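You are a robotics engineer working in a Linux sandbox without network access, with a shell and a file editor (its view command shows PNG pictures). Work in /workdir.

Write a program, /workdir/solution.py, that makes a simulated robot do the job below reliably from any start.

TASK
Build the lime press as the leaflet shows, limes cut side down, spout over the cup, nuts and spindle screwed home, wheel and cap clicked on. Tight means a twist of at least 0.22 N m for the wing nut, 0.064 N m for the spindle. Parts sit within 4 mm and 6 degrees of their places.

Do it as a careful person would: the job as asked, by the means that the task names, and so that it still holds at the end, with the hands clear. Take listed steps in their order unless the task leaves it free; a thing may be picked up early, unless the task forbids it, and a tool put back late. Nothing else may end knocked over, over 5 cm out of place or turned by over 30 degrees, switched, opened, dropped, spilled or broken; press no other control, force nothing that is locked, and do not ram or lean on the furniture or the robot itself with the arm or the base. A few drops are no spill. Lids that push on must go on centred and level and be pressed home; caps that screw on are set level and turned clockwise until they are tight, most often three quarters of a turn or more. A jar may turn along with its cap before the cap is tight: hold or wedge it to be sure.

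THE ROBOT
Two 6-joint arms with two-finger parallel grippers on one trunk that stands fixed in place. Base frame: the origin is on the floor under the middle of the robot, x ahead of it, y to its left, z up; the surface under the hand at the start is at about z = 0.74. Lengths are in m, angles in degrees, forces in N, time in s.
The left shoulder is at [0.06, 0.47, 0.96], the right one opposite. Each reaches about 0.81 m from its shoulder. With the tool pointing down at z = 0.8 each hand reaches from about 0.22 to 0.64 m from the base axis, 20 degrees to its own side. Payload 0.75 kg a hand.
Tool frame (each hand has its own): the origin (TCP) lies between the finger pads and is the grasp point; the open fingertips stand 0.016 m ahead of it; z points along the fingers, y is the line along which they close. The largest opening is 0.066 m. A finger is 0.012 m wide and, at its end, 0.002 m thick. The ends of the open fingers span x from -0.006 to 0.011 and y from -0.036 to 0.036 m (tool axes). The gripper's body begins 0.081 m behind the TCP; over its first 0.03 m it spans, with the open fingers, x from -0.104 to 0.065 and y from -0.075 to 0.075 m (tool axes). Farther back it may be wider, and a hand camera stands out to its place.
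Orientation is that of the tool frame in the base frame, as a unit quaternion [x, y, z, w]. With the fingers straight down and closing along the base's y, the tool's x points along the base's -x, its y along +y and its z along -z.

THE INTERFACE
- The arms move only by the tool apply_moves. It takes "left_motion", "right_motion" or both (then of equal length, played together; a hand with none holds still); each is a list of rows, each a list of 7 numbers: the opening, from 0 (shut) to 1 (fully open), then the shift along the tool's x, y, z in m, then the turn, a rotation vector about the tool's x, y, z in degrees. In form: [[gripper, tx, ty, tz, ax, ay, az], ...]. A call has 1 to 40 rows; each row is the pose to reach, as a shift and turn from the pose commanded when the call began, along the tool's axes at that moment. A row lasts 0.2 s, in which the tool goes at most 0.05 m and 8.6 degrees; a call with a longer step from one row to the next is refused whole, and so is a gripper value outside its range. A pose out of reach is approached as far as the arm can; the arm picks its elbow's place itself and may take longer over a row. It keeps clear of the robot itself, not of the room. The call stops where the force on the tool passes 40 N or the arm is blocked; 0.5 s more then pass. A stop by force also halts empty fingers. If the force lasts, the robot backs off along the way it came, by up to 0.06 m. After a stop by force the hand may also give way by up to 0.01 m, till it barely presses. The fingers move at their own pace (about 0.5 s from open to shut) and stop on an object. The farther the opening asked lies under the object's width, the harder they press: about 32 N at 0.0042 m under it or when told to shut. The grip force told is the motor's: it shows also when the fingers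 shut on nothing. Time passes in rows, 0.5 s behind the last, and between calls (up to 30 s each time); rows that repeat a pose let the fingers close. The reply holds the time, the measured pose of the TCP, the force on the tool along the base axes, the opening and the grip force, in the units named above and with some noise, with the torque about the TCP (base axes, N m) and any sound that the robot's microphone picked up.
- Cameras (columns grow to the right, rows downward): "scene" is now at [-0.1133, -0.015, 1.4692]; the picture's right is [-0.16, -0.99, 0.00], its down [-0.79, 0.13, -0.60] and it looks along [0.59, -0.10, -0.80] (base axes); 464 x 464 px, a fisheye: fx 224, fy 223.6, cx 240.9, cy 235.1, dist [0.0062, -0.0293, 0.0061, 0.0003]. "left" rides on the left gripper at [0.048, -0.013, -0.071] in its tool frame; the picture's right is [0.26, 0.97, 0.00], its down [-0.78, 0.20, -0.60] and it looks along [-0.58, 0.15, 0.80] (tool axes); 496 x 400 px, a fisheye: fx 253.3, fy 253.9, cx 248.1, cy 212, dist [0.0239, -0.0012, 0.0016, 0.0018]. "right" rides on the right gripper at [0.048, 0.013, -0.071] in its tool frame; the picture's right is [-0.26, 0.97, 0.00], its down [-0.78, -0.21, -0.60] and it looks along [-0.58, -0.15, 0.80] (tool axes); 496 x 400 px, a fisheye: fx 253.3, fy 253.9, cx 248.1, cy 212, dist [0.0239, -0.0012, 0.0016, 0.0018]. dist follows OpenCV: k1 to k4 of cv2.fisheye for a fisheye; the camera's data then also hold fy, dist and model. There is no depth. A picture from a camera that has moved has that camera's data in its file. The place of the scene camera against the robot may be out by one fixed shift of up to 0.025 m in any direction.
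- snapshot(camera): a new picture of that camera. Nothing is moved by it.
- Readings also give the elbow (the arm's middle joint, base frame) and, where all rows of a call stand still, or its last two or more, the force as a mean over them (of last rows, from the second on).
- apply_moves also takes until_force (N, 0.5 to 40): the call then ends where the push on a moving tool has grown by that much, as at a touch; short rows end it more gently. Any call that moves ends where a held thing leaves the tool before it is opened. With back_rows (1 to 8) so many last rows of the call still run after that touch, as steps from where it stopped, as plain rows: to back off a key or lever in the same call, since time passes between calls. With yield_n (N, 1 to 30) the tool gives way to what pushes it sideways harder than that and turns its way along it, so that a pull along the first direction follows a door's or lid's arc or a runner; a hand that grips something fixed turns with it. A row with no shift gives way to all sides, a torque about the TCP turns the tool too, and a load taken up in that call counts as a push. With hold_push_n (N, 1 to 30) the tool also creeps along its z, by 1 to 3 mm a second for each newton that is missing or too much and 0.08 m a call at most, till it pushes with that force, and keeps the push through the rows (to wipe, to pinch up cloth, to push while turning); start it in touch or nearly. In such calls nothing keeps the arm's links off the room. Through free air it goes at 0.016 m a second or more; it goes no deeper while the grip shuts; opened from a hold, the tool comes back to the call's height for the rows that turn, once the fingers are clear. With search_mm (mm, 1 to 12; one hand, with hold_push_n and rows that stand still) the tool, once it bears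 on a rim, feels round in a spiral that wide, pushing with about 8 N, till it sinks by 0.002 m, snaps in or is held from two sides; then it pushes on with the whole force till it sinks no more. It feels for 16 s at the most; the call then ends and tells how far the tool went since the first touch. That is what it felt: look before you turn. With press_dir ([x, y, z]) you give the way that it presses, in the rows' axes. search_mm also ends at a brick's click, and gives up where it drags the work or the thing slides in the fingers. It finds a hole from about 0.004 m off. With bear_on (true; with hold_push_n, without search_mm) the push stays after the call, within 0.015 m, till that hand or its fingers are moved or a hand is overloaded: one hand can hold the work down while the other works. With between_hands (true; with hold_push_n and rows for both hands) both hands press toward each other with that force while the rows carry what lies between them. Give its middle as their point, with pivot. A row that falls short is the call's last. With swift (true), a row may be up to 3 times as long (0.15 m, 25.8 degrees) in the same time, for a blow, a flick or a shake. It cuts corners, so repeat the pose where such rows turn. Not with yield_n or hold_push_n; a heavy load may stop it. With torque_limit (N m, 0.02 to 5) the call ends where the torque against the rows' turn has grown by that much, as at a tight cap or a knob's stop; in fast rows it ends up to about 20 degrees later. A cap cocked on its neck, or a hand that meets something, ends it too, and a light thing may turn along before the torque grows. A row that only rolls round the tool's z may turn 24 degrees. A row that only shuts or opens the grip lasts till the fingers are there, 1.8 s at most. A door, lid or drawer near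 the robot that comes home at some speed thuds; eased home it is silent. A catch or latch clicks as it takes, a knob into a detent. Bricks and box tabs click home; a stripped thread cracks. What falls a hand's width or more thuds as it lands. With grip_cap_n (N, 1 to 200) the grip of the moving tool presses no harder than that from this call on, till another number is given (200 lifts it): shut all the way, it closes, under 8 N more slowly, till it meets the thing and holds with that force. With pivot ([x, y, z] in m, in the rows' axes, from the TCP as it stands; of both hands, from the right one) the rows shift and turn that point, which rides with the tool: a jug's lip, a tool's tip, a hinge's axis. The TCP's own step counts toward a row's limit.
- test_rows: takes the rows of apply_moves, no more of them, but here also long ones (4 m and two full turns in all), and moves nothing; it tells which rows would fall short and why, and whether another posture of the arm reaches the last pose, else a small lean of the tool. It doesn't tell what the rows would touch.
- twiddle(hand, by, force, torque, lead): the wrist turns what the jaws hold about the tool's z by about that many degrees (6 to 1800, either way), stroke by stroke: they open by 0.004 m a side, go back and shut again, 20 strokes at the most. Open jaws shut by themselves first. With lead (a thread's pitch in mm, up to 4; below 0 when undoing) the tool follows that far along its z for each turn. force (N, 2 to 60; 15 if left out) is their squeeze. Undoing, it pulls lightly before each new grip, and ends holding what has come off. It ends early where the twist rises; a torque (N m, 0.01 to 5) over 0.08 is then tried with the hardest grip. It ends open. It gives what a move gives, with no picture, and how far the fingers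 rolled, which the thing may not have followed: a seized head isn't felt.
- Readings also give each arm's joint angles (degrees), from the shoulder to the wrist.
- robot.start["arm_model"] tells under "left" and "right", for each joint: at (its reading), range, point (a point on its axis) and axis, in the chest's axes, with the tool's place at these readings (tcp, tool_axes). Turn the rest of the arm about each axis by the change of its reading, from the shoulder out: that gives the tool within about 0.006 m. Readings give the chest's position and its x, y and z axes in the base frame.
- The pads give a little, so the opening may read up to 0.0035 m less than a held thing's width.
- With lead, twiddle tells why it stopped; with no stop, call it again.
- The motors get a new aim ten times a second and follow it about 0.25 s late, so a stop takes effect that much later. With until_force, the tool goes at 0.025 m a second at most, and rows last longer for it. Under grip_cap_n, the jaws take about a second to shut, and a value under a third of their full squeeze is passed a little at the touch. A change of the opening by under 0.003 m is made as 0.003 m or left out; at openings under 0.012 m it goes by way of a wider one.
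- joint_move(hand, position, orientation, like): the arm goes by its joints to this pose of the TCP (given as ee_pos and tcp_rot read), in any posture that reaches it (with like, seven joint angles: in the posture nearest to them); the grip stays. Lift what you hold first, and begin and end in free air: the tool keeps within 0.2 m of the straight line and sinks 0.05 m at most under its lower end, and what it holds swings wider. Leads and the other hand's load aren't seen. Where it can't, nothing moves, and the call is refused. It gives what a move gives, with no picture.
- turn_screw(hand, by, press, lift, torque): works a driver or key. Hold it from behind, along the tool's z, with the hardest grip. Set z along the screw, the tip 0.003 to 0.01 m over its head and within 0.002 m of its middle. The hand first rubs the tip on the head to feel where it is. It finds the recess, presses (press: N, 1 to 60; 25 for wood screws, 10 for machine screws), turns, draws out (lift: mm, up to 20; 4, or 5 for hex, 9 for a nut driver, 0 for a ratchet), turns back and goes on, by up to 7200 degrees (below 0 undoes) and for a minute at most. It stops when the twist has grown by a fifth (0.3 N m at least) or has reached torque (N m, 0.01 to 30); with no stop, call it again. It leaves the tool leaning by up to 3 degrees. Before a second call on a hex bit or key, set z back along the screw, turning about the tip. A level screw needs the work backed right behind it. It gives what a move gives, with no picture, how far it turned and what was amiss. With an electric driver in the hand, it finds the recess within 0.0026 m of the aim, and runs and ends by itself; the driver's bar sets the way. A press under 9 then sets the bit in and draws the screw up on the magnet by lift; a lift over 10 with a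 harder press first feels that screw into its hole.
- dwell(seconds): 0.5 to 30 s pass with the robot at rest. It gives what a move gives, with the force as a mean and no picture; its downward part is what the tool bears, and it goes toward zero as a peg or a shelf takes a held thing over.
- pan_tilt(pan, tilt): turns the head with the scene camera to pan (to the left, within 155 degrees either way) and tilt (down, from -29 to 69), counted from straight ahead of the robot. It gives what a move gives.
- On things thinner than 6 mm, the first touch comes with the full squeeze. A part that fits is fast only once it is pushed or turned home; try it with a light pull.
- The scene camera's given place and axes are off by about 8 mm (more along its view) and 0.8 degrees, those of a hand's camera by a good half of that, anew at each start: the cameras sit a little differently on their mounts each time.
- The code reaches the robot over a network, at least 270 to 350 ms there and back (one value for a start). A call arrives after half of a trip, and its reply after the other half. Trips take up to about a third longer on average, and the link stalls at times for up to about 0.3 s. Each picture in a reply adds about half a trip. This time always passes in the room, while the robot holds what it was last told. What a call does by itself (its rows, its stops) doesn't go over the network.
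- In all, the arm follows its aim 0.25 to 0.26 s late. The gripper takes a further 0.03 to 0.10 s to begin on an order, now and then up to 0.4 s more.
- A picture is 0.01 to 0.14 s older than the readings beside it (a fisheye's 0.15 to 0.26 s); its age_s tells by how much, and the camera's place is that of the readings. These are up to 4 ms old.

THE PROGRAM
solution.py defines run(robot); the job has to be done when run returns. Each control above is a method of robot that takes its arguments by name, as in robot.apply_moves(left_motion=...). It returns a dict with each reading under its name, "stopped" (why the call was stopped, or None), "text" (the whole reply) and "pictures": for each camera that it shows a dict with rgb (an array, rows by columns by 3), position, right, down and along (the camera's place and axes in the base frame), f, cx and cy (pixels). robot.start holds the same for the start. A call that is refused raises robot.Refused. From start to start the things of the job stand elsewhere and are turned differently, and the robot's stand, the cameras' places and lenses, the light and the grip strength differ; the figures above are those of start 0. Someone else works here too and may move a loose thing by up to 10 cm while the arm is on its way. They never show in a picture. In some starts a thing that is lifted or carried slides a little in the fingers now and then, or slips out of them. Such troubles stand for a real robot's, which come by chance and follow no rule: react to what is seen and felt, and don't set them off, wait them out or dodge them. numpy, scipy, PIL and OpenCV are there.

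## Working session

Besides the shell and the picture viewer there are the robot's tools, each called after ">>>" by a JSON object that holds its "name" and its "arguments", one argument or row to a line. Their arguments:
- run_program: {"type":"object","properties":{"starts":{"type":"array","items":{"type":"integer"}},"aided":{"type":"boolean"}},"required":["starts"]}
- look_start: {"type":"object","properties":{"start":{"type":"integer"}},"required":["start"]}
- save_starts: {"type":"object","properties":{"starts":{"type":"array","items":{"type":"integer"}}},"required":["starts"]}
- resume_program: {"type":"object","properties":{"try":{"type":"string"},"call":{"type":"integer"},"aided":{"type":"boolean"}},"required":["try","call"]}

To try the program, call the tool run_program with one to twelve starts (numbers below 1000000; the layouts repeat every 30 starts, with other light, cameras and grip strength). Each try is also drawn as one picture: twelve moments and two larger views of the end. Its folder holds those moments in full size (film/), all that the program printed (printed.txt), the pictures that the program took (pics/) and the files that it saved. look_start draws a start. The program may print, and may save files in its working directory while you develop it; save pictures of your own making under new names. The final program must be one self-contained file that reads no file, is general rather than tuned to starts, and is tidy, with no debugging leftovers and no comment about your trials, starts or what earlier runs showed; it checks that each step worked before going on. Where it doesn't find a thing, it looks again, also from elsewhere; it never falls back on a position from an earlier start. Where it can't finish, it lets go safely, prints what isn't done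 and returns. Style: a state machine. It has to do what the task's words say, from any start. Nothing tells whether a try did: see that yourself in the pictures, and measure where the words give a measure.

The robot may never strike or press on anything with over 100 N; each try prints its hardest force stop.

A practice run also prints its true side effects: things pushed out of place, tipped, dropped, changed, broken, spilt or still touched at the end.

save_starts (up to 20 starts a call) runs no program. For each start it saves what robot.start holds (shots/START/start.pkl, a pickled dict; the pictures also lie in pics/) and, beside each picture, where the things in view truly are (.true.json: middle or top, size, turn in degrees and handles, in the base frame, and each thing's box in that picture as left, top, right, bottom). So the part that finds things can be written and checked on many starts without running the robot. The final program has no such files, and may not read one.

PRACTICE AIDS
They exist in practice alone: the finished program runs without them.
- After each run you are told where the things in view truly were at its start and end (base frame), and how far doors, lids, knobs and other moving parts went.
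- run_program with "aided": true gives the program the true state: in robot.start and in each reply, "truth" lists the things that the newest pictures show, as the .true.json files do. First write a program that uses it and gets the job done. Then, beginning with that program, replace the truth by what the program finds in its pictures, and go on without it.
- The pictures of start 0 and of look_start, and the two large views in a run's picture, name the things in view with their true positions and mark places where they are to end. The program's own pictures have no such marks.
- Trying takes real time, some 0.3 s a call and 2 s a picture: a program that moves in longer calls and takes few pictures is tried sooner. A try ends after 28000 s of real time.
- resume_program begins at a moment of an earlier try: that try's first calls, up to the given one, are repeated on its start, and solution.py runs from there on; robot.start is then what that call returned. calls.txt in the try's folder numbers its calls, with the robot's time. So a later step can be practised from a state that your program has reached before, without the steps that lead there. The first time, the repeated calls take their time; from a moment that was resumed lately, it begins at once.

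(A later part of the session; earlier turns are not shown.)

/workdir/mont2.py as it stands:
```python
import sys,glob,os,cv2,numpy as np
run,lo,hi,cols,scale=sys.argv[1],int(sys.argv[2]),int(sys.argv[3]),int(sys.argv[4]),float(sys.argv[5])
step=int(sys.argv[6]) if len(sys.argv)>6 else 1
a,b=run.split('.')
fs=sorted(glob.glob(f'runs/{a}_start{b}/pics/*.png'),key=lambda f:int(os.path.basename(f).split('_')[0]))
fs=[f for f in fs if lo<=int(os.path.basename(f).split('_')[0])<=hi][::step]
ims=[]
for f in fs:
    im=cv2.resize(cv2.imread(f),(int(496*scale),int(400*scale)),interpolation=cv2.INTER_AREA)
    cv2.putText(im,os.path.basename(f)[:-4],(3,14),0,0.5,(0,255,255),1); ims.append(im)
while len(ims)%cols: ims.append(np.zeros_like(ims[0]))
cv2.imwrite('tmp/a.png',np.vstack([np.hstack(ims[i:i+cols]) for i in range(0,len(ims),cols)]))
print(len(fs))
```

View /workdir/tmp/end_check.png

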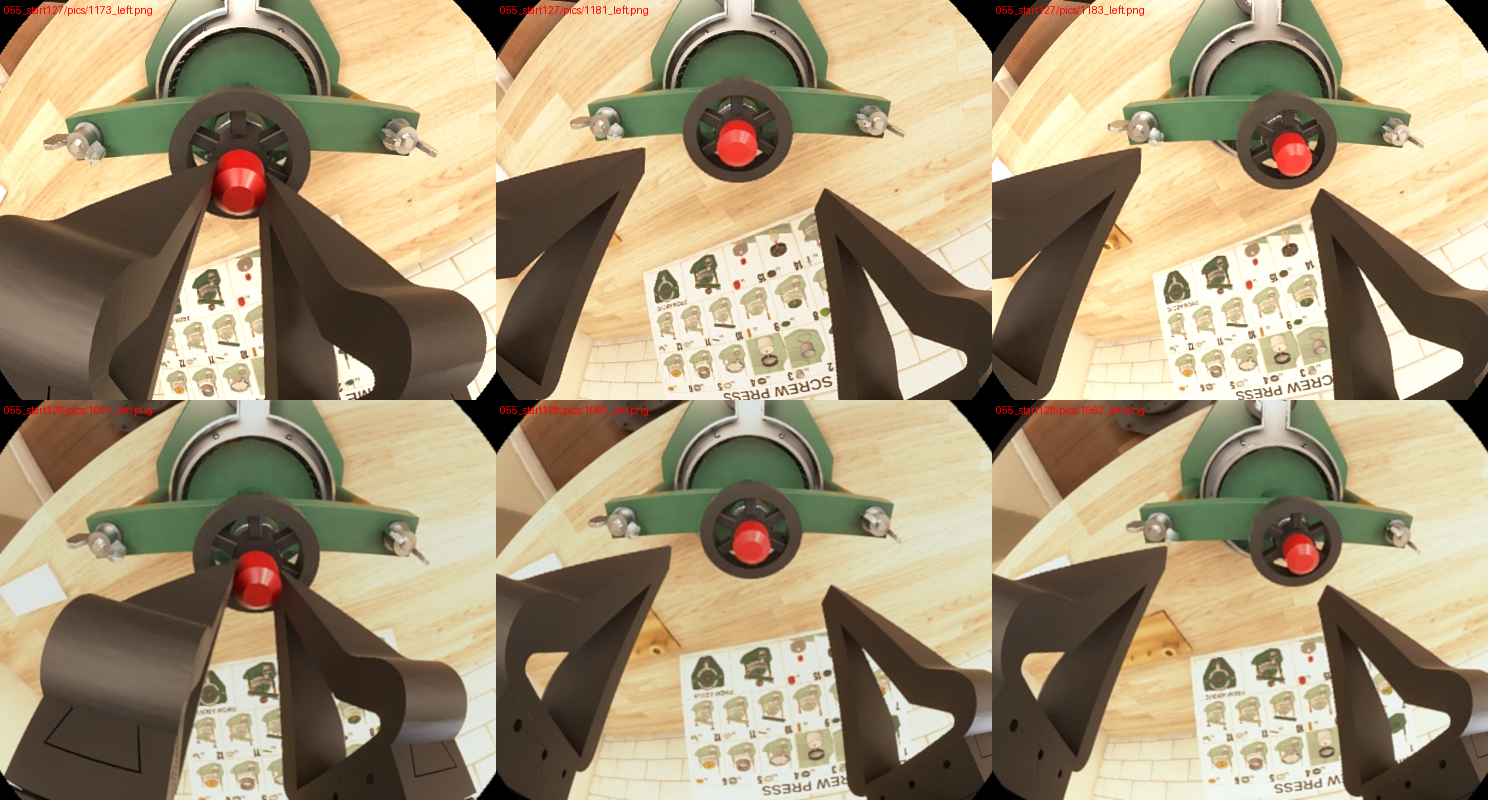

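```bash
cd /workdir; python3 mont2.py 055.123 101 133 4 0.75; cp tmp/a.png tmp/a1.png; python3 mont2.py 055.123 429 467 4 0.75; cp tmp/a.png tmp/a2.png; sed -n '100,146p;430,456p' runs/055_start123/calls.txt | cut -c1-160; for s in 123 124 125 126 127 128 129 131 145 148; do echo "== $s"; cat runs/055_start$s/printed.txt; done
```

```text
8
10
100 262.0 s apply_moves
101 262.4 s snapshot
102 268.8 s apply_moves
103 275.1 s apply_moves
104 275.4 s snapshot
105 287.2 s apply_moves
106 287.5 s snapshot
107 293.6 s apply_moves
108 294.0 s snapshot
109 299.6 s apply_moves
110 301.5 s apply_moves
111 303.1 s apply_moves
112 308.8 s apply_moves
113 310.9 s apply_moves
114 312.3 s apply_moves
115 321.0 s apply_moves
116 322.5 s apply_moves
117 323.9 s apply_moves
118 326.5 s apply_moves
119 329.0 s apply_moves
120 329.4 s snapshot
121 336.3 s apply_moves
122 346.5 s apply_moves
123 346.9 s snapshot
124 349.4 s apply_moves
125 349.7 s snapshot
126 351.3 s apply_moves
127 353.1 s apply_moves
128 355.0 s apply_moves
129 356.9 s apply_moves
130 358.6 s apply_moves
131 363.4 s apply_moves
132 363.8 s snapshot
133 367.1 s apply_moves
134 367.4 s snapshot
135 369.4 s apply_moves
136 370.6 s apply_moves
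137 372.7 s apply_moves
138 373.0 s snapshot
139 374.8 s apply_moves
140 376.8 s apply_moves
141 378.3 s apply_moves
142 378.6 s snapshot
143 381.4 s apply_moves
144 381.8 s snapshot
145 387.7 s apply_moves
146 388.0 s snapshot
430 1018.9 s apply_moves
431 1019.3 s snapshot
432 1023.9 s apply_moves
433 1024.2 s snapshot
434 1030.9 s apply_moves
435 1036.8 s apply_moves
436 1037.2 s snapshot
437 1043.5 s apply_moves
438 1049.9 s apply_moves
439 1050.2 s snapshot
440 1057.0 s apply_moves
441 1061.3 s apply_moves
442 1061.7 s snapshot
443 1069.6 s apply_moves
444 1070.0 s snapshot
445 1077.8 s apply_moves
446 1078.2 s snapshot
447 1082.7 s apply_moves
448 1083.1 s snapshot
449 1089.1 s apply_moves
450 1089.5 s snapshot
451 1094.0 s apply_moves
452 1094.4 s snapshot
453 1102.4 s apply_moves
454 1106.1 s apply_moves
455 1106.5 s snapshot
456 1111.1 s apply_moves
== 123
put_down: the spindle isn't where it should be
insert: the lime has slipped out of the fingers
not done: lime, plate, sleeve, sleeve, crossbar, washer, washer, nut, nut, spindle, wheel, cap
== 124
pick: the cup isn't where it should be
the press is built
== 125
put_down: the nut has slipped out of the fingers
pick: the nut lies otherwise than it seemed
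pick: the nut lies otherwise than it seemed
the press is built
== 126
pick: the nut lies otherwise than it seemed
the press is built
== 127
pick: the sieve has slipped out of the fingers
put_down: the crossbar has slipped out of the fingers
pick: the nut lies otherwise than it seemed
the press is built
== 128
the press is built
== 129
pick: the plate isn't where it should be
pick: the nut has slipped out of the fingers
pick: the nut lies otherwise than it seemed
the press is built
== 131
pick: the lime isn't where it should be
the press is built
== 145
choose: the cap can't be brought to its place as it seems to lie
choose: the cap can't be brought to its place as it seems to lie
choose: the cap can't be brought to its place as it seems to lie
the press is built
== 148
the press is built
```

View /workdir/tmp/a1.png

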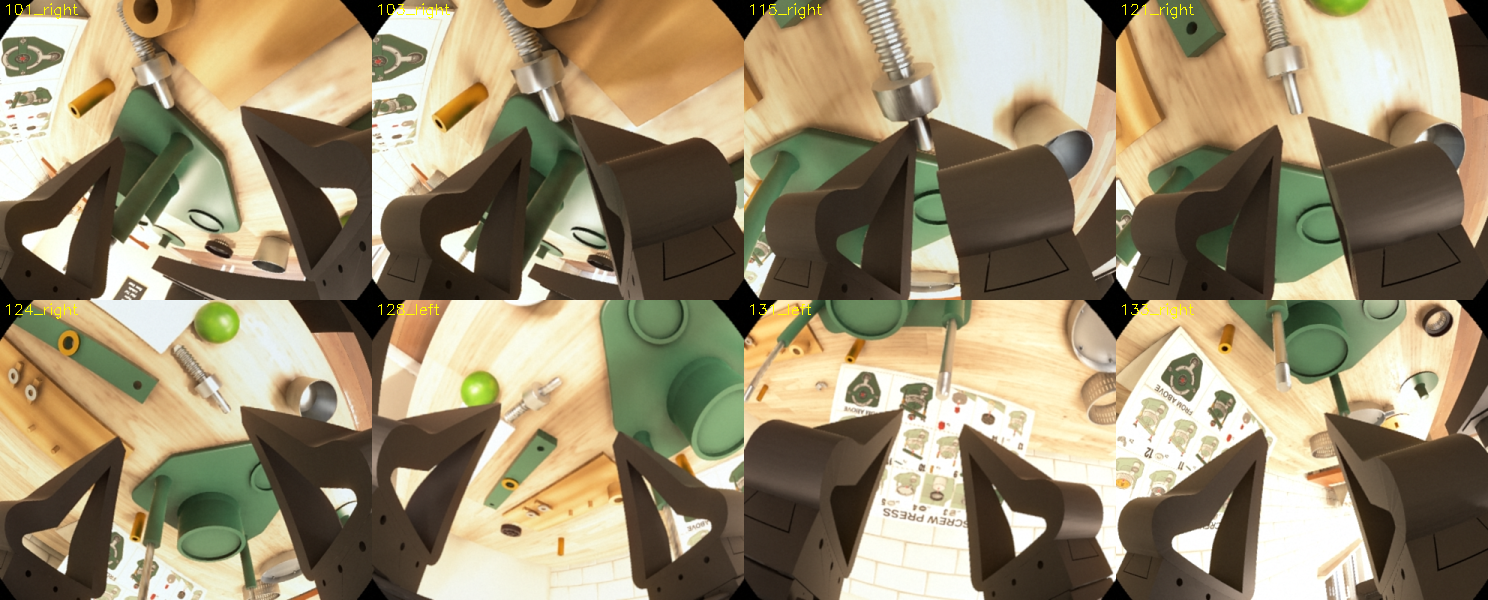

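View /workdir/tmp/a2.png

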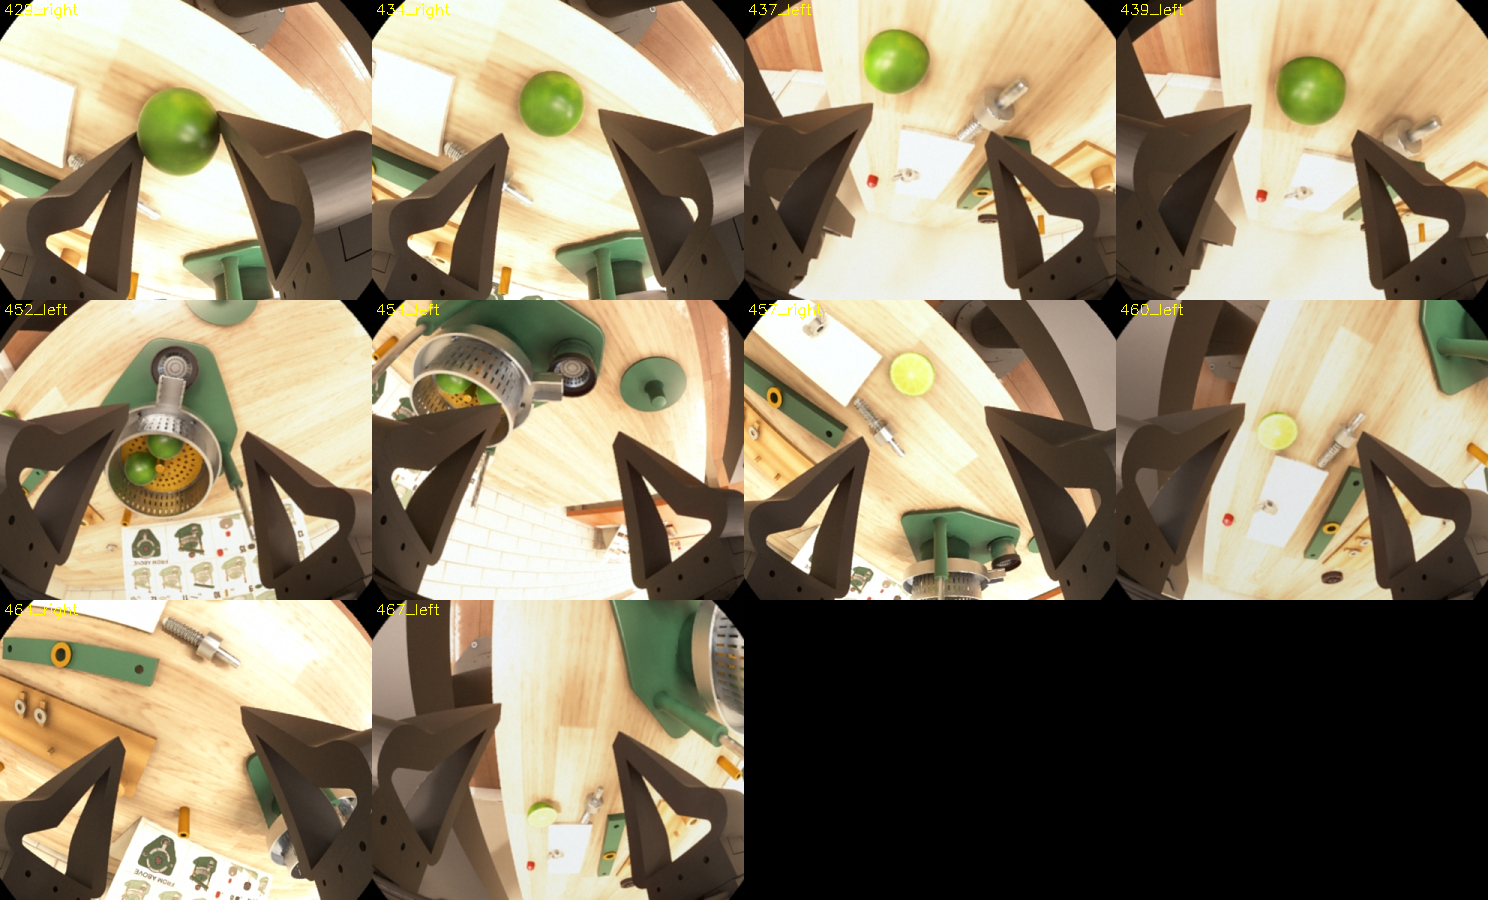

